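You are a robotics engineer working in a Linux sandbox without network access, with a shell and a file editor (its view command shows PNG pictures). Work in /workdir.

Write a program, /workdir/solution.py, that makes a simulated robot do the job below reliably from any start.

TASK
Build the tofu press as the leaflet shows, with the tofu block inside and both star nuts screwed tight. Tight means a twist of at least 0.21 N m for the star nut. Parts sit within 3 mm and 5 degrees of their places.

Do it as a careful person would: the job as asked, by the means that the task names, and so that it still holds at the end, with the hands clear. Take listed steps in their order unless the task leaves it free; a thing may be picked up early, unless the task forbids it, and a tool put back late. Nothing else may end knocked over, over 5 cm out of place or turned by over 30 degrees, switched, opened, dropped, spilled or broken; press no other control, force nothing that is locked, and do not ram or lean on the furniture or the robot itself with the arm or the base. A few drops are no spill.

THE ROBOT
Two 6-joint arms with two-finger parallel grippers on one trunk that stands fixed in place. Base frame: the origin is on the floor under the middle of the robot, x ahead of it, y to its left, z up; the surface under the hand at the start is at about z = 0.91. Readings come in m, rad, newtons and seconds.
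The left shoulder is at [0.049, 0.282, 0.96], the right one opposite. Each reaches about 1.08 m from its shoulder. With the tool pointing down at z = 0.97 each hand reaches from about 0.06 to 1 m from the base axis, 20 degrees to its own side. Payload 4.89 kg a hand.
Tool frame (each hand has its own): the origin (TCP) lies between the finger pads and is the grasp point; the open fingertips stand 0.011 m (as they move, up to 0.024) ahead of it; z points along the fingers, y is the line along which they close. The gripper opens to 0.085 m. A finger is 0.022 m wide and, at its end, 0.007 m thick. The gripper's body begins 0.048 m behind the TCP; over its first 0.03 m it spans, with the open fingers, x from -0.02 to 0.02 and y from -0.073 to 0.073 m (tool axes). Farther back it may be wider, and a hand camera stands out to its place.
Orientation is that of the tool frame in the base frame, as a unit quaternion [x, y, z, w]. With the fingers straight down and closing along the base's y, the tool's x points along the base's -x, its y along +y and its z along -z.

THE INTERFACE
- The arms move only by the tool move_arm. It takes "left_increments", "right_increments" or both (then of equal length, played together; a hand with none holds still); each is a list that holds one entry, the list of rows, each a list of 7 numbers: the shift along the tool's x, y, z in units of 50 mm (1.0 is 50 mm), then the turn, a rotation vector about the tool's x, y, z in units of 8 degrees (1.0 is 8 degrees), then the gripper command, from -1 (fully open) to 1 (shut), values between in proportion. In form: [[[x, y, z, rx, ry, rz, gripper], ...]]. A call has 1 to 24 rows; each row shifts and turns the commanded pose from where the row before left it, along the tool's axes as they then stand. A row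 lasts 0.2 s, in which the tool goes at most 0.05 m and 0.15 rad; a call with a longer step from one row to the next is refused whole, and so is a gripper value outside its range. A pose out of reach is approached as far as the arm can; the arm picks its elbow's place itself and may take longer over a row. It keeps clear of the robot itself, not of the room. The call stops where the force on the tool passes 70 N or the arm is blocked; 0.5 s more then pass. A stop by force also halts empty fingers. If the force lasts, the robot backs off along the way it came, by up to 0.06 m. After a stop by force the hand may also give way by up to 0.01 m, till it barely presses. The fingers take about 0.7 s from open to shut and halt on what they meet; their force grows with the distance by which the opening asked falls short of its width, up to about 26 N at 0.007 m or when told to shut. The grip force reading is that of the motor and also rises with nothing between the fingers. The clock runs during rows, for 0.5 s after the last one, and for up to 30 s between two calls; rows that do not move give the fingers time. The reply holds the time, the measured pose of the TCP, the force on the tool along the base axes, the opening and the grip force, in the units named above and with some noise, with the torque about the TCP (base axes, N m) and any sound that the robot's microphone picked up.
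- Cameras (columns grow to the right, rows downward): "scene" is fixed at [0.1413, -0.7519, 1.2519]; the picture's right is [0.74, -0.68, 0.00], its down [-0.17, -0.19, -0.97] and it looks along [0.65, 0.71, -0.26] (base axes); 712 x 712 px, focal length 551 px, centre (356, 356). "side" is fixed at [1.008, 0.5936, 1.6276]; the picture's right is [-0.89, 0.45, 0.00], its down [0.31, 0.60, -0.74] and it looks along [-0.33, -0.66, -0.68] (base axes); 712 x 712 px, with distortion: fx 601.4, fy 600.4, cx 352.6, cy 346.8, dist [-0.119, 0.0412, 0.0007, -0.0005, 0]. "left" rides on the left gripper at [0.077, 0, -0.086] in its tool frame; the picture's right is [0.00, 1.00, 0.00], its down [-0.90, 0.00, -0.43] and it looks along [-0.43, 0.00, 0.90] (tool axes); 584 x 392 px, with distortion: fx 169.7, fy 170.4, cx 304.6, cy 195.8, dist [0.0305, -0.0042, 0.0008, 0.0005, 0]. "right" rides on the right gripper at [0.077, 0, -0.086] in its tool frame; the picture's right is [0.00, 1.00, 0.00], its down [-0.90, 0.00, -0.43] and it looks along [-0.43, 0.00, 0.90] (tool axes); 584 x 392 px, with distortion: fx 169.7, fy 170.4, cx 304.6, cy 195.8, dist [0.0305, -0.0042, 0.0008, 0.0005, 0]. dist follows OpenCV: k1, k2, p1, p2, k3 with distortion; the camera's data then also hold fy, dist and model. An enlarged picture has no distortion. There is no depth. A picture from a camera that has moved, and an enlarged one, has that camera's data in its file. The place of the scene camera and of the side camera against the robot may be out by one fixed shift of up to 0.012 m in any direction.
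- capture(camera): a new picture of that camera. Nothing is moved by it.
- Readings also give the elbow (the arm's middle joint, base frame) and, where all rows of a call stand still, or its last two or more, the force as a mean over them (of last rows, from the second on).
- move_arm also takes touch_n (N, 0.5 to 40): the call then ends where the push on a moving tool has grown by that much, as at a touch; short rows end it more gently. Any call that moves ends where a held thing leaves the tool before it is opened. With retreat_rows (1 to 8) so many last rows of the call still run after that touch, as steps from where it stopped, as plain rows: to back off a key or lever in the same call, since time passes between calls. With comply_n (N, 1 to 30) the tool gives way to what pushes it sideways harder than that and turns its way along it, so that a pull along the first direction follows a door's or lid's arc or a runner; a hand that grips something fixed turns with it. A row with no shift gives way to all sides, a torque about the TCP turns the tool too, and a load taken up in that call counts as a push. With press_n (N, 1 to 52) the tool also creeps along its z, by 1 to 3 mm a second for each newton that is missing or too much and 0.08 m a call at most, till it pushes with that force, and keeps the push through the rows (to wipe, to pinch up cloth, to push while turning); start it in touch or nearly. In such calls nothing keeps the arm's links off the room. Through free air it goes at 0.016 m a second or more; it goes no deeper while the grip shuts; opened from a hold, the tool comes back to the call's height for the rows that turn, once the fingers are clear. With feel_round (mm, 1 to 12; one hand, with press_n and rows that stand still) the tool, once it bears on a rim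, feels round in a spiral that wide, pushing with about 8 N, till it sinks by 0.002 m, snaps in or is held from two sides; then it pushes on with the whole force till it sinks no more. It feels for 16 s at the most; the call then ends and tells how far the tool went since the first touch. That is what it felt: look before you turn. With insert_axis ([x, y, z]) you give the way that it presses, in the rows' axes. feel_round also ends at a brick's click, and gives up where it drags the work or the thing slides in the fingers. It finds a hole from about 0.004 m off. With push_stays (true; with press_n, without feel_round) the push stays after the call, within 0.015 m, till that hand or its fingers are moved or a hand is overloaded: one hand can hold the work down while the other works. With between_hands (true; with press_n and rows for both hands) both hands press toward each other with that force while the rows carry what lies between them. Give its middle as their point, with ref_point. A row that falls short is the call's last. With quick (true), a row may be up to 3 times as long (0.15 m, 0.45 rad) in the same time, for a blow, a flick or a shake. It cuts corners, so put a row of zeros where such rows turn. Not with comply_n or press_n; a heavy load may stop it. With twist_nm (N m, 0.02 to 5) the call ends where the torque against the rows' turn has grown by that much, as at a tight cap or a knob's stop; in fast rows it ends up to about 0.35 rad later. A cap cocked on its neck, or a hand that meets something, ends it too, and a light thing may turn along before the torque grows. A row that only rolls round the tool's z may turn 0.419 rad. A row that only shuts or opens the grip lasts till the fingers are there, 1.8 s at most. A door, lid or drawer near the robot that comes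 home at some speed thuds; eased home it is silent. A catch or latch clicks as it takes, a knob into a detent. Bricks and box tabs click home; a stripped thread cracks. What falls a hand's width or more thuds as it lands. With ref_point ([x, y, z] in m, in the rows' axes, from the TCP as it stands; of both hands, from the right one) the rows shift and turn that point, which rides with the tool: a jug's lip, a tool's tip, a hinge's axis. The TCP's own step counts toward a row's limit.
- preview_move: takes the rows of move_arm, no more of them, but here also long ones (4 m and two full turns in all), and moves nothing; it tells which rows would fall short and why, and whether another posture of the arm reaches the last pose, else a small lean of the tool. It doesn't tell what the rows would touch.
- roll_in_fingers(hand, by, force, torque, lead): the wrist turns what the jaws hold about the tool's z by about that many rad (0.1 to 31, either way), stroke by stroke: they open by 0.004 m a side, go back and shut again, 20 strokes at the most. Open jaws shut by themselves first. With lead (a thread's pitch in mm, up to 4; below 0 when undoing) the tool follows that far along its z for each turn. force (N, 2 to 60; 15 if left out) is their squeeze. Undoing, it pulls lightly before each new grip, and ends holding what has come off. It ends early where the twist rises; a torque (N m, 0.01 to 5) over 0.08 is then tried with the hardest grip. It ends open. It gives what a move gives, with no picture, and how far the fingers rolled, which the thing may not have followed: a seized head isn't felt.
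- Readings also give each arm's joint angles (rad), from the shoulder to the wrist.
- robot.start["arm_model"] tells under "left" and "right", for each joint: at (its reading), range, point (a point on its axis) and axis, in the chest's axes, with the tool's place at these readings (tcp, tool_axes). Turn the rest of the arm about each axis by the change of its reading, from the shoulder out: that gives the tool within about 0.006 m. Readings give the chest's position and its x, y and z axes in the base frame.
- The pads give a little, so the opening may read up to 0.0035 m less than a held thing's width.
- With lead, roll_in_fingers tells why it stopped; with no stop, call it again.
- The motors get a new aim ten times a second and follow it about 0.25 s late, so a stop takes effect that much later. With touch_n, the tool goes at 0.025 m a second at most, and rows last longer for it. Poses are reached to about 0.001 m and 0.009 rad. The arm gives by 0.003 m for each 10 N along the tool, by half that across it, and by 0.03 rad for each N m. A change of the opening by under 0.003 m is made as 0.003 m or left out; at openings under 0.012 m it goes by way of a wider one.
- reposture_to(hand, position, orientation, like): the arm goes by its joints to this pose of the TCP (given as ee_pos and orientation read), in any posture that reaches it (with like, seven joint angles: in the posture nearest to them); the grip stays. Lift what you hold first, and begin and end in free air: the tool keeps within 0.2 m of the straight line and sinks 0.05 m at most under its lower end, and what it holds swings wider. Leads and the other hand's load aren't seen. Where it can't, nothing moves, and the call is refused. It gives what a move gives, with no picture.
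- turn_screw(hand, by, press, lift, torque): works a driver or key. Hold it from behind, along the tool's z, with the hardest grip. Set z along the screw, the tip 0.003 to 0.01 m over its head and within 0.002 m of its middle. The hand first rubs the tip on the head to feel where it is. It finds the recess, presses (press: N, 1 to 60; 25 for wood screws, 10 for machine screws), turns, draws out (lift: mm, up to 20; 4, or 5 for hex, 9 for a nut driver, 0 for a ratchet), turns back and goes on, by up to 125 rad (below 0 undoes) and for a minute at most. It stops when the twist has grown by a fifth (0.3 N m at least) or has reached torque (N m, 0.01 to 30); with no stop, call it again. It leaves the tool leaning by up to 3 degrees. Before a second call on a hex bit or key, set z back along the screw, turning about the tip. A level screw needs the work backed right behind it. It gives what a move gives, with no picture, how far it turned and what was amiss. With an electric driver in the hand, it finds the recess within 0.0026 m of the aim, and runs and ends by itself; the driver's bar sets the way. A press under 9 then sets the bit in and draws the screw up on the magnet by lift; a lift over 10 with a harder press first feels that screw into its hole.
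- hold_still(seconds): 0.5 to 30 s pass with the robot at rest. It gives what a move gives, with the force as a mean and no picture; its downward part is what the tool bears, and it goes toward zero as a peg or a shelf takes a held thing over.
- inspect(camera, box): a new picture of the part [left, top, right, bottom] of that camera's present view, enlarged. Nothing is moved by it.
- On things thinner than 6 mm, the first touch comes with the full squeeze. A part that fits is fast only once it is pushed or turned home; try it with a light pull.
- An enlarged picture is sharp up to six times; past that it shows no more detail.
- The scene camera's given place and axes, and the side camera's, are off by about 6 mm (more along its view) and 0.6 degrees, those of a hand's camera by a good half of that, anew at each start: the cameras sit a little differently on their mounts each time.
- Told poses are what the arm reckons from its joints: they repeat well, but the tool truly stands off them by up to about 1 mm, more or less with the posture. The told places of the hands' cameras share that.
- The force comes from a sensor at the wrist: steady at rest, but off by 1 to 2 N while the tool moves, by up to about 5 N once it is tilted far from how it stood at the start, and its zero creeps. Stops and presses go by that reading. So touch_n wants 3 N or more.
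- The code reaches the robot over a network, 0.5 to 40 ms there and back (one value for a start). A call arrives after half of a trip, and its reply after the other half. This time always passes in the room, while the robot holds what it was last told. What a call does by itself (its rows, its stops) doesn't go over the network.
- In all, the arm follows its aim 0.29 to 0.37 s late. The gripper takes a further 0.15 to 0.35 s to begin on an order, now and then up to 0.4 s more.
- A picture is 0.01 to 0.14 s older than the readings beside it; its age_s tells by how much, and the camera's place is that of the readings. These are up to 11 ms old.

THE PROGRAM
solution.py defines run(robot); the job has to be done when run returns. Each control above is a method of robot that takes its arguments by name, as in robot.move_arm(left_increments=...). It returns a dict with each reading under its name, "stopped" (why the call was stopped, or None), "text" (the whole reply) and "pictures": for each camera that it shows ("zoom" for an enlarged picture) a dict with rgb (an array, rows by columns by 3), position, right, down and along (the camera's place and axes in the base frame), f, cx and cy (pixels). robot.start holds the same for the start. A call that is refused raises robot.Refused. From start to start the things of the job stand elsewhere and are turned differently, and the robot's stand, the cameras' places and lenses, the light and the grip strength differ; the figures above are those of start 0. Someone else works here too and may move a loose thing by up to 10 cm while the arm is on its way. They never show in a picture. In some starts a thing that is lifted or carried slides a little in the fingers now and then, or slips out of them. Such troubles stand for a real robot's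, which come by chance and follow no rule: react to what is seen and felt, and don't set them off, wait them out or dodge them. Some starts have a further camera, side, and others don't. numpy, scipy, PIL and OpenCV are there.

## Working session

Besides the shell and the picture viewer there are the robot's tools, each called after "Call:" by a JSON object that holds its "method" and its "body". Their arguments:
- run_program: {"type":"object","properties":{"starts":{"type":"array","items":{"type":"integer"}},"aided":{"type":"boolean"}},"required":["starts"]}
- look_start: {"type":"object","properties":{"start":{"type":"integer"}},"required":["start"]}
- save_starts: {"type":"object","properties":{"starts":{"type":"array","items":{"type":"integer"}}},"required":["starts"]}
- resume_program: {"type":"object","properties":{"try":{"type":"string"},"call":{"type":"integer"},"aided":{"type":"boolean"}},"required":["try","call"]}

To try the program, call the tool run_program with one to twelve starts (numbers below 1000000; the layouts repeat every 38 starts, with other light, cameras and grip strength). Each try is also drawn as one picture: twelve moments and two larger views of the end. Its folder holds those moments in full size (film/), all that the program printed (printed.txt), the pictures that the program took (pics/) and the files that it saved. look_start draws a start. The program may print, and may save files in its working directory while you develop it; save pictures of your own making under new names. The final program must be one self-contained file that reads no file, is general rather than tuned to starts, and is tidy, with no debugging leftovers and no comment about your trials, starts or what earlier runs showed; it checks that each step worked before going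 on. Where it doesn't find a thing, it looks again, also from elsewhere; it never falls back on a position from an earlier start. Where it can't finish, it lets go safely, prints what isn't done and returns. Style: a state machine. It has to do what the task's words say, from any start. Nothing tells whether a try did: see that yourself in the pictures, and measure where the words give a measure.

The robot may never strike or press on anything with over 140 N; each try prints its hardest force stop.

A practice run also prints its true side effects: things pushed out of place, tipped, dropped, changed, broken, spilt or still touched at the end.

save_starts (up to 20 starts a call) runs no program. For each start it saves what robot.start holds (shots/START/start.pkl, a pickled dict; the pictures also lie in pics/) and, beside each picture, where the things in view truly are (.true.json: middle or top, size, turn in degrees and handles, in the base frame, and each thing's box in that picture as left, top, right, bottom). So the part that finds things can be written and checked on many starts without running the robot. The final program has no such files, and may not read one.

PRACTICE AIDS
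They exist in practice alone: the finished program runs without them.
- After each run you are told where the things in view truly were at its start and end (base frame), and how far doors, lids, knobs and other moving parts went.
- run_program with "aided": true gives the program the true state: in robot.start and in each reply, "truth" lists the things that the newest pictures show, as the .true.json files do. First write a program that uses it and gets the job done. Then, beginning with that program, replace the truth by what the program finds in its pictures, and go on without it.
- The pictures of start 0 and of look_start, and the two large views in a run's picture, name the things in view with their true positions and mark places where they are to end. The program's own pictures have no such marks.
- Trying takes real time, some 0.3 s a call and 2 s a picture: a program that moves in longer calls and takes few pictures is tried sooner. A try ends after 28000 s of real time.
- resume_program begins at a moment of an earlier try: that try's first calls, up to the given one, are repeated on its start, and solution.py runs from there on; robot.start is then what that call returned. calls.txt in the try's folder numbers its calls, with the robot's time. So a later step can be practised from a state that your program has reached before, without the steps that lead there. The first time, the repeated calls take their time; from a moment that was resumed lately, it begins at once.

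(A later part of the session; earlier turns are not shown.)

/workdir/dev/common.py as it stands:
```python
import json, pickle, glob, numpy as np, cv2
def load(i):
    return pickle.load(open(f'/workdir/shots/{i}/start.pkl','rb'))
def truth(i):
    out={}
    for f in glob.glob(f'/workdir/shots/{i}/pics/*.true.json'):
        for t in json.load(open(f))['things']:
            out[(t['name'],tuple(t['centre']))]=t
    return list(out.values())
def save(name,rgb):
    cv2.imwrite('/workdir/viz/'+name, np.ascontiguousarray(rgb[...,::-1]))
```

```bash
cd /workdir && ls -la . src dev && cat src/a_geometry.py src/b_parts.py
```

```text
.:
total 40
drwxr-xr-x  9 agent agent 4096 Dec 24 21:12 .
drwxr-xr-x 22 root  root  4096 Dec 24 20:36 ..
drwxr-xr-x  3 agent agent 4096 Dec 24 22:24 dev
drwxr-xr-x  2 agent agent 4096 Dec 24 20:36 pics
drwxr-xr-x 28 agent agent 4096 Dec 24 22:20 runs
drwxr-xr-x 40 agent agent 4096 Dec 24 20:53 shots
-rw-r--r--  1 agent agent  536 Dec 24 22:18 solution.py
drwxr-xr-x  3 agent agent 4096 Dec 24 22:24 src
drwxr-xr-x  3 agent agent 4096 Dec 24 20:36 start0
drwxr-xr-x  2 agent agent 4096 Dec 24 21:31 viz

dev:
total 88
drwxr-xr-x 3 agent agent  4096 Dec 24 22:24 .
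drwxr-xr-x 9 agent agent  4096 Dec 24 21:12 ..
drwxr-xr-x 2 agent agent  4096 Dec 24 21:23 __pycache__
-rw-r--r-- 1 agent agent 10454 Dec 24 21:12 ba.py
-rw-r--r-- 1 agent agent  3327 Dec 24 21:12 ba1.pkl
-rw-r--r-- 1 agent agent  3603 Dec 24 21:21 ba2.pkl
-rw-r--r-- 1 agent agent   435 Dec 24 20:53 common.py
-rw-r--r-- 1 agent agent  1557 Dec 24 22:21 cstat.py
-rw-r--r-- 1 agent agent  2636 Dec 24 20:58 lib0.py
-rw-r--r-- 1 agent agent  2361 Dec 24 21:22 lib1.py
-rw-r--r-- 1 agent agent   775 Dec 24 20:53 m1.py
-rw-r--r-- 1 agent agent   939 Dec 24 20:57 m2.py
-rw-r--r-- 1 agent agent   776 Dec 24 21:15 m3.py
-rw-r--r-- 1 agent agent  1085 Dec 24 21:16 m4.py
-rw-r--r-- 1 agent agent  1672 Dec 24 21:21 m5.py
-rw-r--r-- 1 agent agent   607 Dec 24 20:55 mont.py
-rw-r--r-- 1 agent agent  1707 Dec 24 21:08 reach.py
-rw-r--r-- 1 agent agent  1034 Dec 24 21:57 reach2.py
-rw-r--r-- 1 agent agent  1405 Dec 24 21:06 rect.py
-rw-r--r-- 1 agent agent  2182 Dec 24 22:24 vt.py

src:
total 48
drwxr-xr-x 3 agent agent  4096 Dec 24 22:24 .
drwxr-xr-x 9 agent agent  4096 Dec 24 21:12 ..
drwxr-xr-x 2 agent agent  4096 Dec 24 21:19 __pycache__
-rw-r--r-- 1 agent agent  6708 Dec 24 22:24 a_geometry.py
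-rw-r--r-- 1 agent agent  4299 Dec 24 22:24 b_parts.py
-rw-r--r-- 1 agent agent 11638 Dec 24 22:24 c_vision.py
-rw-r--r-- 1 agent agent  7245 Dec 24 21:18 d_arm.py
import collections
import itertools
import math
import cv2
import numpy as np
from scipy import ndimage
from scipy.spatial.transform import Rotation

MM = 1e-3
DEG = math.pi / 180
UP = np.array([0.0, 0.0, 1.0])


# ---------------------------------------------------------------------------
# Poses are 4 x 4 matrices
# ---------------------------------------------------------------------------

def pose(position=(0, 0, 0), rotation=np.eye(3)):
    T = np.eye(4)
    T[:3, :3] = rotation
    T[:3, 3] = position
    return T


def shift(x=0.0, y=0.0, z=0.0):
    return pose((x, y, z))


def turn(x=0.0, y=0.0, z=0.0):
    return pose(rotation=Rotation.from_rotvec([x, y, z]).as_matrix())


def twist(v):
    return shift(*v[:3]) @ turn(*v[3:])


def untwist(T):
    return np.r_[T[:3, 3], Rotation.from_matrix(T[:3, :3]).as_rotvec()]


def inv(T):
    return pose(-T[:3, :3].T @ T[:3, 3], T[:3, :3].T)


def apply(T, points):
    return np.asarray(points) @ T[:3, :3].T + T[:3, 3]


def heading(T):
    return math.atan2(T[1, 0], T[0, 0])


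def wrap(angle, period=2 * math.pi):
    return (angle + period / 2) % period - period / 2


def unit(v):
    v = np.asarray(v, float)
    return v / np.maximum(np.linalg.norm(v, axis=-1, keepdims=True), 1e-12)


def norm(v):
    return float(np.linalg.norm(v))


# ---------------------------------------------------------------------------
# Edge models
# ---------------------------------------------------------------------------

def rounded(length, width, radius, steps=4):
    """Anticlockwise outline of a rectangle with round corners."""
    points = []
    for k, (sx, sy) in enumerate([(1, 1), (-1, 1), (-1, -1), (1, -1)]):
        for a in (np.linspace(0, 90, steps + 1) if radius else [0]):
            a = (a + 90 * k) * DEG
            points.append([sx * (length / 2 - radius) + radius * math.cos(a),
                           sy * (width / 2 - radius) + radius * math.sin(a)])
    return np.array(points)


def circle(radius, count=24):
    a = np.arange(count) * 2 * math.pi / count
    return np.c_[np.cos(a), np.sin(a)] * np.reshape(radius, (-1, 1))


class Shape:
    """Points along a part's edges and the boxes that its bulk fills. Built in mm, kept in m."""

    def __init__(self, spacing=2.5):
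        self.spacing = spacing
        self.samples = np.zeros((0, 14))
        self.boxes = []

    point = property(lambda self: self.samples[:, 0:3])
    tangent = property(lambda self: self.samples[:, 3:6])
    face_a = property(lambda self: self.samples[:, 6:9])
    face_b = property(lambda self: self.samples[:, 9:12])
    convex = property(lambda self: self.samples[:, 12] > 0)
    span = property(lambda self: self.samples[:, 13])

    def prism(self, outline, bottom, top, chamfer=0.0, frame=np.eye(4), hole=False, rims=(True, True)):
        """Add the edges of an outline drawn from bottom to top, its rims chamfered."""
        ring = np.c_[outline, np.zeros(len(outline))][::-1 if hole else 1]
        out = np.cross(unit(np.roll(ring, -1, 0) - ring), UP)
        before = np.roll(out, 1, 0)
        inner = ring - chamfer * (out + before) / (1 + (out * before).sum(1))[:, None]
        rows = []

        def edge(p, q, a, b, convex, count):
            along = (np.arange(count)[:, None] + 0.5) / count
            rest = np.r_[unit(q - p), a, b, convex, norm(q - p) / count * MM]
            rows.append(np.c_[(p + along * (q - p)) * MM, np.tile(rest, (count, 1))])

        for i in range(len(ring)):
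            j = (i + 1) % len(ring)
            count = max(1, round(norm(ring[j] - ring[i]) / self.spacing))
            for z, sense, shown in ((bottom, -1, rims[0]), (top, 1, rims[1])):
                cap = sense * UP
                if not shown:
                    edge(ring[i] + z * UP, ring[j] + z * UP, out[i], -cap, False, count)
                elif chamfer:
                    bevel = unit(out[i] + cap)
                    low = z * UP - chamfer * cap
                    edge(inner[i] + z * UP, inner[j] + z * UP, cap, bevel, True, count)
                    edge(ring[i] + low, ring[j] + low, bevel, out[i], True, count)
                else:
                    edge(ring[i] + z * UP, ring[j] + z * UP, cap, out[i], True, count)
            edge(ring[i] + (bottom + chamfer) * UP, ring[i] + (top - chamfer) * UP, before[i], out[i],
                 np.cross(before[i], out[i])[2] > 0, max(1, round((top - bottom) / self.spacing)))
        self._add(np.vstack(rows), frame)
        return self

    def bulk(self, xs, ys, zs, frame=np.eye(4)):
        """Add a box that hides what lies behind it."""
        low, high = np.sort(np.array([xs, ys, zs], float), 1).T * MM
        self.boxes.append((frame @ shift(*(low + high) / 2), (high - low) / 2))
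        return self

    def column(self, radius, zs, frame=np.eye(4)):
        """Add the bulk of an upright cylinder."""
        side = (-0.68 * radius, 0.68 * radius)
        return self.bulk(side, side, zs, frame).bulk(side, side, zs, frame @ turn(z=math.pi / 4))

    def join(self, other, frame):
        """Add another shape, standing at the given pose."""
        self._add(other.samples.copy(), frame)
        self.boxes += [(frame @ T, half) for T, half in other.boxes]
        return self

    def _add(self, rows, frame):
        for k in range(0, 12, 3):
            rows[:, k:k + 3] = rows[:, k:k + 3] @ frame[:3, :3].T
        rows[:, :3] += frame[:3, 3]
        self.samples = np.vstack([self.samples, rows])

    def boxes_at(self, T):
        return [(T @ B, half) for B, half in self.boxes]


def hidden(points, eye, boxes):
    """Which points have a box between them and the eye."""
    result = np.zeros(len(points), bool)
    for T, half in boxes:
        origin = (eye - T[:3, 3]) @ T[:3, :3]
        ray = (points - eye) @ T[:3, :3]
        ray[np.abs(ray) < 1e-9] = 1e-9
        a, b = (-half - origin) / ray, (half - origin) / ray
        enter, leave = np.minimum(a, b).max(1), np.maximum(a, b).min(1)
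        result |= (enter < leave) & (enter < 0.997) & (leave > 0)
    return result


def clearance(points, boxes):
    """The least distance from any of the points to any of the boxes; below zero one lies inside."""
    least = np.inf
    for T, half in boxes if len(points) else []:
        out = np.abs((points - T[:3, 3]) @ T[:3, :3]) - half
        least = min(least, (np.linalg.norm(np.maximum(out, 0), axis=1) + np.minimum(out.max(1), 0)).min())
    return least


def lattice(boxes, steps=(-1, 1)):
    """Points spread through each box, by default its corners."""
    spread = np.array(list(itertools.product(steps, repeat=3)))
    return np.vstack([apply(T, spread * half) for T, half in boxes] or [np.zeros((0, 3))])
from a_geometry import *  # build:drop


# ---------------------------------------------------------------------------
# The kit. Each part's frame lies in the middle of its underside, x along its length.
# ---------------------------------------------------------------------------

COUNTER = 0.91
DECK, GROOVE_FLOOR, GROOVE_Y = 20, 14, 34
POST_X, SHOULDER, STUD_TOP = 86, 94, 114
NOTCH_X, NOTCH_DEPTH, SLOT = 50.4, 25, 10.8
RACK_FLOOR = 5
RACK_SLOTS = {"long board": (22, 66), "short board": (-22, -66)}


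def base_shape():
    shape = Shape().prism(rounded(212, 116, 6), 3, DECK, 1)
    shape.bulk((-103, 103), (-57, 57), (0, GROOVE_FLOOR - 1)).bulk((-103, 103), (-28, 28), (0, DECK - 0.6))
    for side in (-1, 1):
        groove = rounded(136.8, SLOT, 0) + [0, side * GROOVE_Y]
        shape.prism(groove, GROOVE_FLOOR, DECK, 1, hole=True, rims=(False, True))
        shape.bulk((-103, 103), (side * 40, side * 57), (0, DECK - 0.6))
        shape.bulk((side * 69, side * 105), (-55, 55), (0, DECK - 0.6))
        post = shift(side * POST_X * MM)
        for radius, bottom, top in ((9, DECK, SHOULDER), (4, SHOULDER, STUD_TOP)):
            shape.prism(circle(radius), bottom, top, 0.8, post, rims=(False, True))
            shape.column(radius, (bottom, top - 0.6), post)
    return shape


def rack_shape():
    shape = Shape().prism(rounded(154, 164, 5), 1, 13, 1).bulk((-75, 75), (-80, 80), (0, 12.4))
    for name, length in (("long board", 138), ("short board", 106)):
        for y in RACK_SLOTS[name]:
            shape.prism(rounded(length, 12, 0) + [0, y], RACK_FLOOR, 13, 1, hole=True, rims=(False, True))
    return shape


def board_shape(length, height, notch, notches_up):
    end, a, b, low = length / 2, notch - SLOT / 2, notch + SLOT / 2, height - NOTCH_DEPTH
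    half = np.array([(end, 0), (end, height), (b, height), (b, low), (a, low), (a, height)], float)
    frame = turn(x=math.pi / 2) if notches_up else shift(z=height * MM) @ turn(x=-math.pi / 2)
    shape = Shape().prism(np.vstack([half, half[::-1] * [-1, 1]]), -5, 5, 1, frame)
    for left, right, top in ((-end, end, low), (-a, a, height), (b, end, height), (-end, -b, height)):
        shape.bulk((left + 0.9, right - 0.9), (0.9, top - 0.9), (-4.1, 4.1), frame)
    return shape


def grid_shape():
    shape = Shape().prism(rounded(88, 55, 2, 2), 0, 9, 1).bulk((-43, 43), (-26.5, 26.5), (1.2, 7.8))
    for x in range(-30, 31, 15):
        shape.prism(rounded(4, 38, 0) + [x, 0], 0, 9, 1, hole=True)
    return shape


def tofu_shape(width=52):
    shape = Shape().prism(rounded(84, width, 2, 2), 0, 33, 1.2)
    return shape.bulk((-41, 41), (1 - width / 2, width / 2 - 1), (1, 32))


def lid_shape():
    shape = Shape().prism(rounded(88, 55, 2, 2), 0, 10, 1).bulk((-43, 43), (-26.5, 26.5), (0.6, 9.4))
    shape.prism(rounded(52, 22, 1.5, 2), 10, 31, 1, rims=(False, True))
    return shape.bulk((-25.3, 25.3), (-10.3, 10.3), (10, 30.3))


def bar_shape():
    shape = Shape().prism(rounded(204, 26, 8), 0, 14, 1.2).bulk((-99, 99), (-12, 12), (1.3, 12.7))
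    for side in (-1, 1):
        shape.prism(circle(4.7, 16) + [side * POST_X, 0], 0, 14, 1.2, hole=True)
    return shape


def nut_shape():
    """A six-lobed knob on a boss; two of its flats face along y."""
    lobes = 15.6 + 1.63 * np.cos(np.arange(48) * math.pi / 4)
    shape = Shape().prism(circle(lobes, 48), 10, 23, 1).prism(circle(9), 0, 10)
    return shape.column(14, (10.6, 22.4)).column(9, (0, 10))


class Kind:
    """What a sort of part looks like. The period is the turn after which it looks the same."""

    def __init__(self, name, shape, colours, period=math.pi):
        self.name, self.shape, self.colours, self.period = name, shape, colours, period
        self.size = np.ptp(shape.point, axis=0)


BASE = Kind("base", base_shape(), ["brown"])
RACK = Kind("rack", rack_shape(), ["brown", "orange", "yellow"], 2 * math.pi)
LONG = Kind("long board", board_shape(136, 56, NOTCH_X, True), ["orange"])
SHORT = Kind("short board", board_shape(104, 50, GROOVE_Y, False), ["yellow"])
GRID = Kind("drain grid", grid_shape(), ["orange"])
TOFU = Kind("tofu", tofu_shape(), ["white"])
LID = Kind("lid", lid_shape(), ["orange", "yellow"])
BAR = Kind("bar", bar_shape(), ["yellow"])
NUT = Kind("star nut", nut_shape(), ["red"], math.pi / 3)
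```

```bash
cd /workdir && cat src/c_vision.py src/d_arm.py
```

```text
from b_parts import *  # build:drop


# ---------------------------------------------------------------------------
# Finding edge models in pictures
# ---------------------------------------------------------------------------

# Ranges of lightness, chroma and hue in CIE Lab, and how softly each range ends.
COLOURS = {"red": ((20, 75), (36, 99), (10, 41)),
           "brown": ((20, 62), (17, 35), (36, 57)),
           "orange": ((30, 88), (28, 60), (49, 69)),
           "yellow": ((45, 100), (24, 55), (64, 112)),
           "white": ((70, 100), (0, 17), (-180, 180))}
COLOUR_MARGIN = (20, 9, 9)
WORKSPACE = np.array([[0.12, -0.7], [1.2, 0.7]])

# How far a pose may be off its guess: shifts along x, y, z and turns about them.
FLAT = np.array([20 * MM, 20 * MM, 0, 0, 0, 10 * DEG])
LOOSE = np.array([20 * MM, 20 * MM, 6 * MM, 4 * DEG, 4 * DEG, 10 * DEG])
IN_PLANE, UPRIGHT = (0, 1, 5), (0, 2, 4)


def likeness(lab, colours):
    """How well Lab values fit any of the named colours, from 0 to 1."""
    values = (lab[..., 0], np.hypot(lab[..., 1], lab[..., 2]), np.degrees(np.arctan2(lab[..., 2], lab[..., 1])))
    return np.max([np.prod([np.clip(1 + np.minimum(v - low, high - v) / margin, 0, 1)
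                            for v, (low, high), margin in zip(values, COLOURS[name], COLOUR_MARGIN)], 0)
                   for name in colours], 0).astype(np.float32)


class View:
    """An undistorted picture, its camera's pose and the boxes of the hand that stands in its way."""

    def __init__(self, picture, camera, blinds=()):
        lab = cv2.cvtColor(np.asarray(picture["rgb"], np.float32) / 255, cv2.COLOR_RGB2Lab)
        self.lab = cv2.GaussianBlur(lab, (0, 0), 0.7)
        self.size = np.array(lab.shape[1::-1])
        self.f, self.centre = picture["f"], np.array([picture["cx"], picture["cy"]]) - 0.5
        self.camera, self.eye, self.blinds = camera, camera[:3, 3], list(blinds)

    def project(self, points):
        local = apply(inv(self.camera), points)
        return local[..., :2] / np.maximum(local[..., 2:], 1e-3) * self.f + self.centre

    def frames(self, points):
        pixels = self.project(points)
        return ((pixels > 3) & (pixels < self.size - 4)).all(-1)

    def sees(self, points, boxes):
        return self.frames(points) & ~hidden(points, self.eye, self.blinds + list(boxes))

    def sample(self, pixels, method=cv2.INTER_LINEAR):
        pixels = pixels.astype(np.float32)
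        return cv2.remap(self.lab, pixels[..., 0], pixels[..., 1], method, borderMode=cv2.BORDER_REPLICATE)

    def tint(self, shape, T, boxes, colours):
        """How much of a shape's bulk shows one of the colours."""
        points = lattice(shape.boxes_at(T), (-0.6, 0, 0.6))
        points = points[self.sees(points, boxes)]
        return float(likeness(self.sample(self.project(points)[None]), colours).mean()) if len(points) else 0.0


class Trace:
    """The edges that a picture shows across each visible edge point of a shape."""

    def __init__(self, view, shape, T, boxes, reach):
        toward = unit(apply(inv(T), view.eye) - shape.point)
        a, b = (toward * shape.face_a).sum(1), (toward * shape.face_b).sum(1)
        outline = (a * b < 0) & shape.convex
        crease = (a > 0.05) & (b > 0.05) & ((shape.face_a * shape.face_b).sum(1) < 0.8)
        index = np.flatnonzero(outline | crease)
        index = index[~hidden(apply(T, shape.point[index]), view.eye, shape.boxes_at(T))]
        weight = np.where(outline, 1.0, 0.4) * shape.span / (2.5 * MM)
        self.whole = weight[index].sum()
        index = index[view.sees(apply(T, shape.point[index]), boxes)]
        self.points, self.weight = apply(T, shape.point[index]), weight[index]
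        pixels, local = view.project(self.points), apply(inv(view.camera), self.points)
        along = view.project(self.points + shape.tangent[index] @ T[:3, :3].T * MM) - pixels
        across = unit(along)[:, ::-1] * [1, -1]
        self.pixel = local[:, 2] / view.f
        self.lever = np.c_[across, -(across * local[:, :2]).sum(1) / local[:, 2]] @ view.camera[:3, :3].T
        self.offset = self.strength = np.zeros((0, 1))
        if len(index):
            along = unit(along) * np.maximum(np.linalg.norm(along, axis=1) * shape.span[index] / MM, 3)[:, None]
            self._find_peaks(view, pixels, along, across, min(int(reach / np.median(self.pixel)) + 5, 120))

    def _find_peaks(self, view, pixels, along, across, width):
        steps = np.arange(-2 * width, 2 * width + 1) / 2
        line = pixels[:, None] + steps[:, None] * across[:, None]
        profile = sum(view.sample(line + k * along[:, None], cv2.INTER_CUBIC) for k in (-0.4, -0.2, 0, 0.2, 0.4)) / 5
        slope = np.linalg.norm(profile[:, 2:] - profile[:, :-2], axis=2)
        slope *= 50 / np.clip(profile[:, 1:-1, 0], 25, 50)
        before, middle, after = slope[:, :-2], slope[:, 1:-1], slope[:, 2:]
        peak = middle * ((middle > before) & (middle >= after) & (middle > 0.8))
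        place = steps[2:-2] + 0.25 * (before - after) / np.minimum(before - 2 * middle + after, -1e-6)
        best = np.argsort(-peak, axis=1)[:, :max(4, width // 3)]
        peak = np.take_along_axis(peak, best, 1)
        self.strength = peak ** 2 / (peak ** 2 + 2.5 ** 2)
        self.offset = np.take_along_axis(place, best, 1) * self.pixel[:, None]

    def jacobian(self, frame):
        """How far each point moves across its edge as the shape shifts and turns in the frame."""
        lever = self.lever @ frame[:3, :3]
        return np.c_[lever, np.cross(apply(inv(frame), self.points), lever)]

    def match(self, moved, gate):
        """For each point, moved across its edge by so much: the way to the best edge near it, and its worth."""
        error = self.offset - moved[:, None]
        worth = self.strength * np.exp(-0.5 * (error / np.maximum(gate, 0.8 * self.pixel)[:, None]) ** 2)
        best = np.arange(len(moved)), worth.argmax(1)
        return error[best], worth[best]

    def sweep(self, frame, axes, reach):
        """The best of all moves along three axes of the frame that shift no point by much more than the reach."""
        J = self.jacobian(frame)[:, axes]
        cell = max(reach / 9, 0.35 * MM, 0.7 * np.median(self.pixel))
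        count = math.ceil(reach / cell)
        scale = cell / np.where(np.array(axes) < 3, 1.0, np.maximum(np.percentile(np.abs(J), 90, axis=0), 5 * MM))
        moves = np.array(list(itertools.product(range(-count, count + 1), repeat=3)), float)
        bins = np.arange(-4 * count, 4 * count + 1) * cell / 2
        ridge = np.array([self.match(np.full(len(J), place), 0.7 * cell)[1] for place in bins]).T
        ridge = (ridge * self.weight[:, None]).astype(np.float32)
        some = slice(None, None, 1 + len(J) // 500)
        column = np.rint((moves * scale) @ J[some].T / (cell / 2)).astype(int) + 4 * count
        score = ridge[some][np.arange(column.shape[1]), column.clip(0, len(bins) - 1)].sum(1)
        score *= 1 - 0.04 * (moves ** 2).sum(1) / count ** 2
        move = np.zeros(6)
        move[list(axes)] = moves[score.argmax()] * scale
        return move, cell


Fit = collections.namedtuple("Fit", "pose support seen information")


def fit(view, shape, T, boxes=(), reach=6 * MM, sigma=FLAT, pivot=np.eye(4), axes=IN_PLANE):
    """Move a shape from its guessed pose till its edges lie on the picture's.

    The freedoms are counted in the pivot frame, given in the shape's own. Tells the pose, the share of the
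    visible edges that the picture bears out, the share that is visible, and the information on the freedoms.
    """
    start = frame = T @ pivot
    prior = 1 / np.maximum(sigma, 1e-6) ** 2
    gate = reach / 2
    for stage in range(4):
        trace = Trace(view, shape, frame @ inv(pivot), boxes, 1.5 * reach if stage == 0 else 3 * gate)
        if len(trace.weight) < 12:
            return Fit(T, 0.0, 0.0, np.zeros((6, 6)))
        move = np.zeros(6)
        if stage == 0 and reach > 1.2 * MM:
            move, gate = trace.sweep(frame, axes, reach)
        J, drift = trace.jacobian(frame), untwist(inv(start) @ frame)
        for _ in range(4):
            error, worth = trace.match(J @ move, gate)
            weight = worth * trace.weight / np.maximum(0.6 * MM, 1.5 * trace.pixel) ** 2
            information = J.T @ (J * weight[:, None])
            move += np.linalg.solve(information + np.diag(prior), J.T @ (weight * error) - prior * (drift + move))
        frame = frame @ twist(move)
        gate = max(0.55 * gate, 0.25 * MM)
    worth = trace.match(J @ move, 0.35 * MM)[1]
    return Fit(frame @ inv(pivot), float(np.average(worth, weights=trace.weight)),
               trace.weight.sum() / trace.whole, information)


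def top_outline(shape, rest):
    """The height at which a resting shape has most of its upward edges, and which points lie there."""
    points, R = apply(rest, shape.point), rest[:3, :3]
    upward = (np.maximum(shape.face_a @ R[2], shape.face_b @ R[2]) > 0.95) & shape.convex
    heights = points[upward, 2]
    level = max(np.unique(heights.round(3)), key=lambda z: shape.span[upward][np.abs(heights - z) < MM].sum())
    return level, upward & (np.abs(points[:, 2] - level) < MM)


def candidates(view, shape, rest, colours, period, count):
    """Poses on the counter at which the top outline and colour of a resting shape suit the picture best."""
    level, chosen = top_outline(shape, rest)
    outline, tangent = apply(rest, shape.point[chosen])[:, :2], shape.tangent[chosen] @ rest[:2, :3].T
    radius = np.linalg.norm(outline, axis=1).max()
    cell = np.clip(radius / 30, 2 * MM, 3.5 * MM)
    xs, ys = (np.arange(low, high, cell) for low, high in WORKSPACE.T)
    ground = np.dstack([*np.meshgrid(xs, ys), np.full((len(ys), len(xs)), level)])
    framed = view.frames(ground)
    if framed.sum() < 100:
        return []
    window = ndimage.find_objects(framed.astype(int))[0]
    ground, framed = ground[window], framed[window]
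    plan = cv2.GaussianBlur(view.sample(view.project(ground)), (0, 0), 0.6)
    dy, dx = np.gradient(plan, axis=(0, 1))
    energy = (dx * dx + dy * dy).sum(2) + 3.0 ** 2
    layers = [cv2.GaussianBlur((layer.sum(2) / energy * framed).astype(np.float32), (0, 0), 0.6)
              for layer in (dy * dy - dx * dx, -2 * dx * dy)] + [likeness(plan, colours) * framed]
    half = math.ceil(radius / cell) + 1
    yaws = np.linspace(0, period, math.ceil(period * radius / (1.5 * cell)), endpoint=False)
    best, best_yaw = np.zeros(framed.shape, np.float32), np.zeros(framed.shape)
    for yaw in yaws:
        spots = np.rint(outline @ turn(z=yaw)[:2, :2].T / cell).astype(np.int32) + half
        angle = 2 * (np.arctan2(tangent[:, 1], tangent[:, 0]) + yaw)
        kernels = np.zeros((3, 2 * half + 1, 2 * half + 1), np.float32)
        for kernel, wave in zip(kernels, (np.cos(angle), np.sin(angle))):
            np.add.at(kernel, (spots[:, 1], spots[:, 0]), wave * shape.span[chosen] / shape.span[chosen].sum())
        cv2.fillConvexPoly(kernels[2], cv2.convexHull(spots), 1.0)
        kernels[2] /= kernels[2].sum()
        a, b, colour = (cv2.filter2D(layer, -1, kernel, borderType=cv2.BORDER_CONSTANT)
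                        for layer, kernel in zip(layers, kernels))
        score = (a + b) * np.minimum(colour + 0.05, 0.8)
        best_yaw[score > best] = yaw
        best = np.maximum(best, score)
    rows, columns = np.nonzero((best == ndimage.maximum_filter(best, 9)) & (best > 0.08))
    order = np.argsort(-best[rows, columns])[:count]
    return [shift(*ground[r, c, :2]) @ turn(z=best_yaw[r, c]) @ rest for r, c in zip(rows[order], columns[order])]
from a_geometry import *  # build:drop


# ---------------------------------------------------------------------------
# The arms
# ---------------------------------------------------------------------------

OPENING = 85 * MM
ROW_TIME = 0.2
ROW_SHIFT = 50 * MM
ROW_TURN = 8 * DEG
MAX_ROWS = 24
FAST, CARRY, SLOW = 0.22, 0.14, 0.05


class Trouble(Exception):
    """A step did not come out as it should."""


def downward(azimuth, tilt=0.0):
    """A tool pointing down with its x along the azimuth, the fingers leaning that way by the tilt."""
    return turn(z=azimuth) @ turn(x=math.pi) @ turn(y=tilt)


def fingertip(gap):
    """How far the fingertips stand ahead of the TCP at this opening."""
    return math.sqrt(0.0575 ** 2 - (gap / 2 - 0.0057) ** 2) - 0.033


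def angle_about(axis, a, b):
    return math.atan2(np.cross(a, b) @ axis, a @ b - (a @ axis) * (b @ axis))


class Kinematics:
    """Closed-form joint angles of one arm, in the posture that it starts in."""

    def __init__(self, model, chest):
        used = [0, 1, 3, 4, 5, 6]
        self.start = np.array(model["at"])[used]
        self.range = np.array(model["range"])[used]
        self.point = np.array(model["point"])[used] + chest
        self.axis = unit(np.array(model["axis"])[used])
        self.tool = np.array(model["tool_axes"]).T
        self.hand = (model["tcp"] + chest - self.point[4]) @ self.tool[:, 2]
        self.offset = (self.point[4] - self.point[0]) @ self.axis[1]
        self.link = (self.point[5] - self.point[4]) @ self.axis[4]
        self.upper, self.fore = (v - self.axis[1] * (v @ self.axis[1])
                                 for v in np.diff(self.point[1:4], axis=0))
        self.branch = np.sign(np.cross(self.tool[:, 2], self.axis[1]) @ self.axis[4])

    def _wrist(self, T):
        wrist = T[:3, 3] - self.hand * T[:3, 2] - self.point[0]
        swing = math.atan2(wrist[1], wrist[0]) - math.asin(np.clip(self.offset / norm(wrist[:2]), -1, 1))
        normal = np.array([-math.sin(swing), math.cos(swing), 0.0])
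        fifth = self.branch * unit(np.cross(T[:3, 2], normal))
        wrist = wrist - self.link * fifth
        return wrist - normal * (wrist @ normal), normal, fifth

    def slack(self, T):
        """How much farther the arm could stretch at this pose; below zero it is out of reach."""
        return norm(self.upper) + norm(self.fore) - norm(self._wrist(T)[0])

    def joints(self, T):
        wrist, normal, fifth = self._wrist(T)
        a, b = norm(self.upper), norm(self.fore)
        d = min(norm(wrist), a + b)
        rise = math.acos(np.clip((a * a + d * d - b * b) / (2 * a * d), -1, 1))
        upper = a * Rotation.from_rotvec(-rise * normal).apply(unit(wrist))
        pairs = [(self.axis[1], normal), (self.upper, upper), (self.fore, wrist - upper),
                 (self.axis[4], fifth), (self.tool[:, 2], T[:3, 2]), (self.tool[:, 0], T[:3, 0])]
        R, change = np.eye(3), []
        for axis, (was, wanted) in zip(self.axis, pairs):
            change.append(angle_about(R @ axis, R @ was, wanted))
            R = R @ turn(*axis * change[-1])[:3, :3]
        middle = self.range.mean(1)
        return middle + wrap(self.start + change - middle)

    def allows(self, T, slack=8 * MM):
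        q = self.joints(T)
        room = np.minimum(q - self.range[:, 0], self.range[:, 1] - q)
        return self.slack(T) > slack and room.min() > 0.1 and abs(math.sin(q[4])) > 0.3

    def roll(self, T):
        """The last joint's angle, counted about the tool's z."""
        return self.joints(T)[5] * np.sign(self.axis[5] @ self.tool[:, 2])


class Arm:
    """Moves one arm along straight lines and keeps its latest readings."""

    def __init__(self, robot, side):
        self.robot, self.side = robot, side
        self.reading = robot.start
        self.kinematics = Kinematics(robot.start["arm_model"][side], np.array(robot.start["chest position"]))
        self.shoulder = self.kinematics.point[0]
        self.aim = self.tool
        self.opening = OPENING

    def read(self, name):
        return np.array(self.reading[f"{self.side}_{name}"])

    @property
    def tool(self):
        return pose(self.read("ee_pos"), Rotation.from_quat(self.read("orientation")).as_matrix())

    @property
    def gap(self):
        return float(self.read("finger_gap"))

    @property
    def squeeze(self):
        return float(self.read("gripper_force"))

    def path(self, goal, speed, spin):
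        """Poses one row apart on the way to the goal; the wrist rolls the way that its joint allows."""
        start, kinematics = self.aim, self.kinematics
        line = goal[:3, 3] - start[:3, 3]
        axis = np.cross(start[:3, 2], goal[:3, 2])
        lean = unit(axis) * math.atan2(norm(axis), start[:3, 2] @ goal[:3, 2])

        def leaning(s):
            return pose(start[:3, 3] + s * line, turn(*s * lean)[:3, :3] @ start[:3, :3])

        rolls = np.unwrap([kinematics.roll(leaning(s)) for s in np.linspace(0, 1, 5)])
        roll = heading(inv(leaning(1.0)) @ goal)
        roll += 2 * math.pi * round((kinematics.roll(goal) - rolls[-1] - roll) / (2 * math.pi))
        full = max(norm(line) / speed, math.hypot(norm(lean), roll) / spin) / ROW_TIME
        count = max(1, math.ceil(full))
        pace = np.r_[0.4, np.ones(count), 0.4] if count > 1 else np.ones(1)
        poses = [leaning(s) @ turn(z=s * roll) for s in np.cumsum(pace) / pace.sum()]
        least = min(kinematics.slack(start), kinematics.slack(goal), 10 * MM)
        for T in poses[:-1]:
            T[:2, 3] += unit((self.shoulder - T[:3, 3])[:2]) * max(0.0, least - kinematics.slack(T)) * 1.1
        return poses

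    def play(self, poses, **options):
        """Send the poses as rows. Tells why the arm stopped early, if it did."""
        grip = 1 - 2 * self.opening / OPENING
        for k in range(0, len(poses), MAX_ROWS):
            rows = []
            for T in poses[k:k + MAX_ROWS]:
                step = untwist(inv(self.aim) @ T)
                rows.append([*(step[:3] / ROW_SHIFT).tolist(), *(step[3:] / ROW_TURN).tolist(), grip])
                self.aim = T
            self.reading = self.robot.move_arm(**{f"{self.side}_increments": [rows]}, **options)
            if self.reading["stopped"] or "press_n" in options or self.astray():
                self.aim = self.tool
            if self.reading["stopped"]:
                return self.reading["stopped"]
        return None

    def astray(self):
        error = untwist(inv(self.aim) @ self.tool)
        return norm(error[:3]) > 6 * MM or norm(error[3:]) > 3 * DEG

    def move(self, goal, speed=FAST, spin=0.68, **options):
        return self.play(self.path(goal, speed, spin), **options)

    def grip(self, opening):
        self.opening = float(np.clip(opening, 0.0, OPENING))
        self.play([self.aim])

    def call(self, control, **arguments):
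        """Run one of the robot's own routines with this hand."""
        self.reading = getattr(self.robot, control)(hand=self.side, **arguments)
        self.aim = self.tool
        return self.reading

    def weigh(self):
        """The mean force on the tool at rest."""
        self.reading = self.robot.hold_still(seconds=0.5)
        return self.read("mean force")
```

```bash
cd /workdir && cat dev/lib1.py dev/vt.py; cat solution.py
```

```text
import sys,pickle; sys.path[:0]=['/workdir/src','/workdir/dev']
from d_arm import *
np.set_printoptions(suppress=True,linewidth=200,precision=4)
NM=pose([0.0767,0,-0.086],np.array([[0,1,0],[-0.902,0,-0.431],[-0.431,0,0.902]]).T)
LOG=[]
def go(a,T,*k,**kw):
    s=a.move(T,*k,**kw); e=untwist(a.tool@inv(T))
    print(a.side,'go',np.round(T[:3,3],4),'err',np.round((a.tool-T)[:3,3]*1e3,1),np.round(e[3:]/DEG,2),s,'t',a.reading['time_s'],'F',a.read('contact_force'),'gap',a.gap,a.squeeze,'dq',np.round(np.abs(a.kinematics.joints(a.tool)-a.read('joint angles')[[0,1,3,4,5,6]]).max(),3),'slack',round(a.kinematics.slack(T),3))
    return s
def shot(a,P,half,tag,box=None):
    if box is None:
        d=apply(inv(a.tool@NM),P); u=304.6+169.7*d[0]/d[2]; v=195.8+170*d[1]/d[2]; w=max(49,169.7*half/d[2])
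        box=[max(0,u-w),max(0,v-w*0.67),min(584,u+w),min(392,v+w*0.67)]
    r=a.robot.inspect(camera=a.side,box=[int(b) for b in box])
    LOG.append(dict(tag=tag,hand=a.side,pic=r['pictures']['zoom'],pose=a.tool,gap=a.gap,truth=r.get('truth'))); return r
def fixed(robot,cam,P,w):
    pic=robot.start['pictures'][cam]
    d=(np.array(P)-pic['position'])@np.stack([pic['right'],pic['down'],pic['along']],1); u=pic['cx']+pic['f']*d[0]/d[2]; v=pic['cy']+pic['f']*d[1]/d[2]
    try:
        r=robot.inspect(camera=cam,box=[int(x) for x in [max(0,u-w),max(0,v-w),min(712,u+w),min(712,v+w)]])
        LOG.append(dict(tag='fixed',hand=cam,pic=r['pictures']['zoom'],truth=r.get('truth'))); return r
    except robot.Refused as e: print(e)
def dump(): pickle.dump(LOG,open('log.pkl','wb'))
def at(x,y,z,yaw): return shift(x,y,z)@turn(z=yaw*DEG)
def fine(a,G,tol=0.4):
    for k in range(3):
        e=(G-a.tool)[:3,3]
        if norm(e)<tol*MM: break
        A=a.aim.copy(); A[:3,3]+=0.7*e; a.play([A])
    a.aim[:3,3]=G[:3,3]
    print('   fine',np.round((a.tool-G)[:3,3]*1e3,1))
def tell(r,name,B=None):
    for t in r.get('truth',[]):
        if t['name']==name:
            c=np.array(t['centre']); print('   TRUTH',name,c if B is None else np.round(apply(inv(B),c)*1e3,1),t['yaw'],t['tilt'],t['foot_top_z'],{k:v for k,v in t.items() if k not in('name','centre','yaw','tilt','foot_top_z','size','box')})
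def grasp(x,z,az,tilt,gap): return shift(x*MM,0,z*MM)@downward(az*DEG,tilt*DEG)@shift(z=-fingertip(gap*MM))
def high(T,z=1.12):
    T=T.copy(); T[2,3]=z; return T
import sys,glob,time; sys.path[:0]=['/workdir/src','/workdir/dev']
from c_vision import *
from lib1 import at,pickle
from common import truth,save
def campose(pic):
    R=np.stack([pic['right'],pic['down'],pic['along']],1); u,_,v=np.linalg.svd(R); return pose(pic['position'],u@v)
def draw(view,rgb,items,k=2):
    im=cv2.resize(rgb,None,fx=k,fy=k,interpolation=cv2.INTER_CUBIC)
    for shape,T,boxes in items:
        tr=Trace(view,shape,T,boxes,1*MM)
        if not len(tr.weight): continue
        w=tr.match(np.zeros(len(tr.weight)),.35*MM)[1]
        for q,s in zip((view.project(tr.points)+.5)*k-.5,w): cv2.circle(im,(int(q[0]*16),int(q[1]*16)),14,(0,255,0) if s>.4 else (255,0,255),-1,cv2.LINE_AA,4)
    return im
NAMES={'press base':BASE,'drain grid':GRID,'tofu block':TOFU,'pressing lid':LID,'press bar':BAR,'star nut':NUT,'long mould board':LONG,'short mould board':SHORT}
def fullrack():
    s=Shape().join(RACK.shape,np.eye(4))
    for k in(LONG,SHORT):
        for y in RACK_SLOTS[k.name]: s.join(k.shape,shift(0,y*MM,5*MM))
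    return s
if __name__=='__main__':
    FR=fullrack()
    for d in sorted(glob.glob('/workdir/runs/017_*'))[:int(sys.argv[1])]:
        i=int(d.split('start')[1]); T=truth(i)
        for vi,l in enumerate(pickle.load(open(d+'/log.pkl','rb'))[:2]):
            v=View(l['pic'],campose(l['pic'])); out=[]; t0=time.time()
            for k in(BASE,RACK,GRID,TOFU,LID,BAR,NUT):
                sh=FR if k is RACK else k.shape
                tr=[np.array(t['centre'][:2]) for t in T if NAMES.get(t['name']) is k] or [np.mean([t['centre'][:2] for t in T if 'mould' in t['name']],0)]
                res=[]
                for P in candidates(v,sh,shift(z=COUNTER+(.005 if k is TOFU else 0)),k.colours,k.period,4):
                    f=fit(v,sh,P); e=min(norm(f.pose[:2,3]-x) for x in tr)
                    res.append(f"{'*' if e<.012 else ''}{f.support:.2f}/{f.seen:.1f}/{v.tint(sh,f.pose,[],k.colours):.1f}")
                if any(v.frames(np.r_[x,.92]) for x in tr) or res: out.append(k.name[:5]+('' if any(v.frames(np.r_[x,.92]) for x in tr) else '(out)')+' '+' '.join(res))
            print(i,vi,f'{time.time()-t0:.1f}s',' | '.join(out))
import sys; sys.path.insert(0,'/workdir/dev')
from lib1 import *
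def run(robot):
    L,R=Arm(robot,'left'),Arm(robot,'right')
    L.move(shift(.36,.62,1.25)@downward(math.pi))
    R.move(shift(.50,-.12,1.27)@downward(math.pi)); shot(R,None,0,'survey',box=[130,0,480,235])
    R.move(shift(.36,-.62,1.25)@downward(math.pi))
    L.move(shift(.74,.12,1.24)@downward(math.pi,-15*DEG)); r=shot(L,None,0,'survey',box=[130,0,480,235])
    L.move(shift(.58,.10,1.27)@downward(math.pi)); r=shot(L,None,0,'survey',box=[130,0,480,235])
    dump()
```

```bash
cd /workdir && cat dev/common.py dev/mont.py dev/reach2.py; ls runs runs/009* | head -80; ls runs/009*/pics | head -200 | tr '\n' ' '
```

```text
import json, pickle, glob, numpy as np, cv2
def load(i):
    return pickle.load(open(f'/workdir/shots/{i}/start.pkl','rb'))
def truth(i):
    out={}
    for f in glob.glob(f'/workdir/shots/{i}/pics/*.true.json'):
        for t in json.load(open(f))['things']:
            out[(t['name'],tuple(t['centre']))]=t
    return list(out.values())
def save(name,rgb):
    cv2.imwrite('/workdir/viz/'+name, np.ascontiguousarray(rgb[...,::-1]))
import sys, cv2, numpy as np
out=sys.argv[1]; cols=int(sys.argv[2]); w=int(sys.argv[3]); fs=sys.argv[4:]
ims=[]
for f in fs:
    im=cv2.imread(f); h=int(im.shape[0]*w/im.shape[1]); im=cv2.resize(im,(w,h),interpolation=cv2.INTER_AREA if w<im.shape[1] else cv2.INTER_CUBIC)
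    cv2.putText(im,f.split('/')[-1][:-4],(5,18),0,0.55,(0,255,255),1); ims.append(im)
H=max(i.shape[0] for i in ims)
ims=[np.pad(i,((0,H-i.shape[0]),(0,0),(0,0))) for i in ims]
while len(ims)%cols: ims.append(np.zeros_like(ims[0]))
cv2.imwrite('/workdir/viz/'+out,np.vstack([np.hstack(ims[k:k+cols]) for k in range(0,len(ims),cols)]))
import sys; sys.path[:0]=['src','dev']
from lib1 import *
from common import *
for i in range(38):
    s=load(i); K={a:Kinematics(s['arm_model'][a],np.array(s['chest position'])) for a in('left','right')}
    T=truth(i); b=[t for t in T if t['name']=='press base'][0]; B=at(*b['centre'][:2],.91,(b['yaw']+90)%180-90)
    far=max([t for t in T if t['name']=='long mould board'],key=lambda t:norm(np.array(t['centre'][:2])-[.049,.282]))
    P=at(*far['centre'][:2],.915,far['yaw']%180)
    out=f"{i:2d} base {B[0,3]:.3f} {B[1,3]:.3f} {heading(B)/DEG:.0f} far {P[0,3]:.3f} {P[1,3]:.3f} {heading(P)/DEG:.0f}"
    for a in K:
        out+=f" |{a[0]} "+' '.join(f"{K[a].slack(shift(z=.015)@P@grasp(x,40,0,t,10))*1e3:4.0f}" for x,t in((0,0),(-20,20),(-20,35),(-30,50)))
    out+=' || post'
    for a in K:
        Q=B@shift(.086,0,.119); az=math.atan2(*(Q[:2,3]-K[a].point[0][:2])[::-1])
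        out+=f" |{a[0]} "+' '.join(f"{K[a].slack(shift(*Q[:3,3])@grasp(0,9,az/DEG+d,t,30))*1e3:4.0f}" for t,d in((0,0),(20,60),(20,-60)))
    print(out)
runs:
003_start0
004_start2
005_start33
006_start33
007_start33
008_start33
009_start33
010_start33
011_start33
012_start33
013_start33
014_start33
015_start33
016_start33
017_start0
017_start14
017_start15
017_start18
017_start21
017_start28
017_start3
017_start30
017_start31
017_start37
017_start4
017_start8

runs/009_start33:
calls.txt
film
film.png
log.pkl
pics
printed.txt
solution.py
000_left.json 000_left.png 000_right.json 000_right.png 000_scene.json 000_scene.png 000_side.json 000_side.png 006_zoom.json 006_zoom.png 019_zoom.json 019_zoom.png 023_zoom.json 023_zoom.png 029_zoom.json 029_zoom.png 035_zoom.json 035_zoom.png 048_zoom.json 048_zoom.png 055_zoom.json 055_zoom.png 061_zoom.json 061_zoom.png 067_zoom.json 067_zoom.png 080_zoom.json 080_zoom.png 089_zoom.json 089_zoom.png 095_zoom.json 095_zoom.png 102_zoom.json 102_zoom.png 114_zoom.json 114_zoom.png 123_zoom.json 123_zoom.png 129_zoom.json 129_zoom.png 135_zoom.json 135_zoom.png 147_zoom.json 147_zoom.png 152_zoom.json 152_zoom.png 157_zoom.json 157_zoom.png 
```

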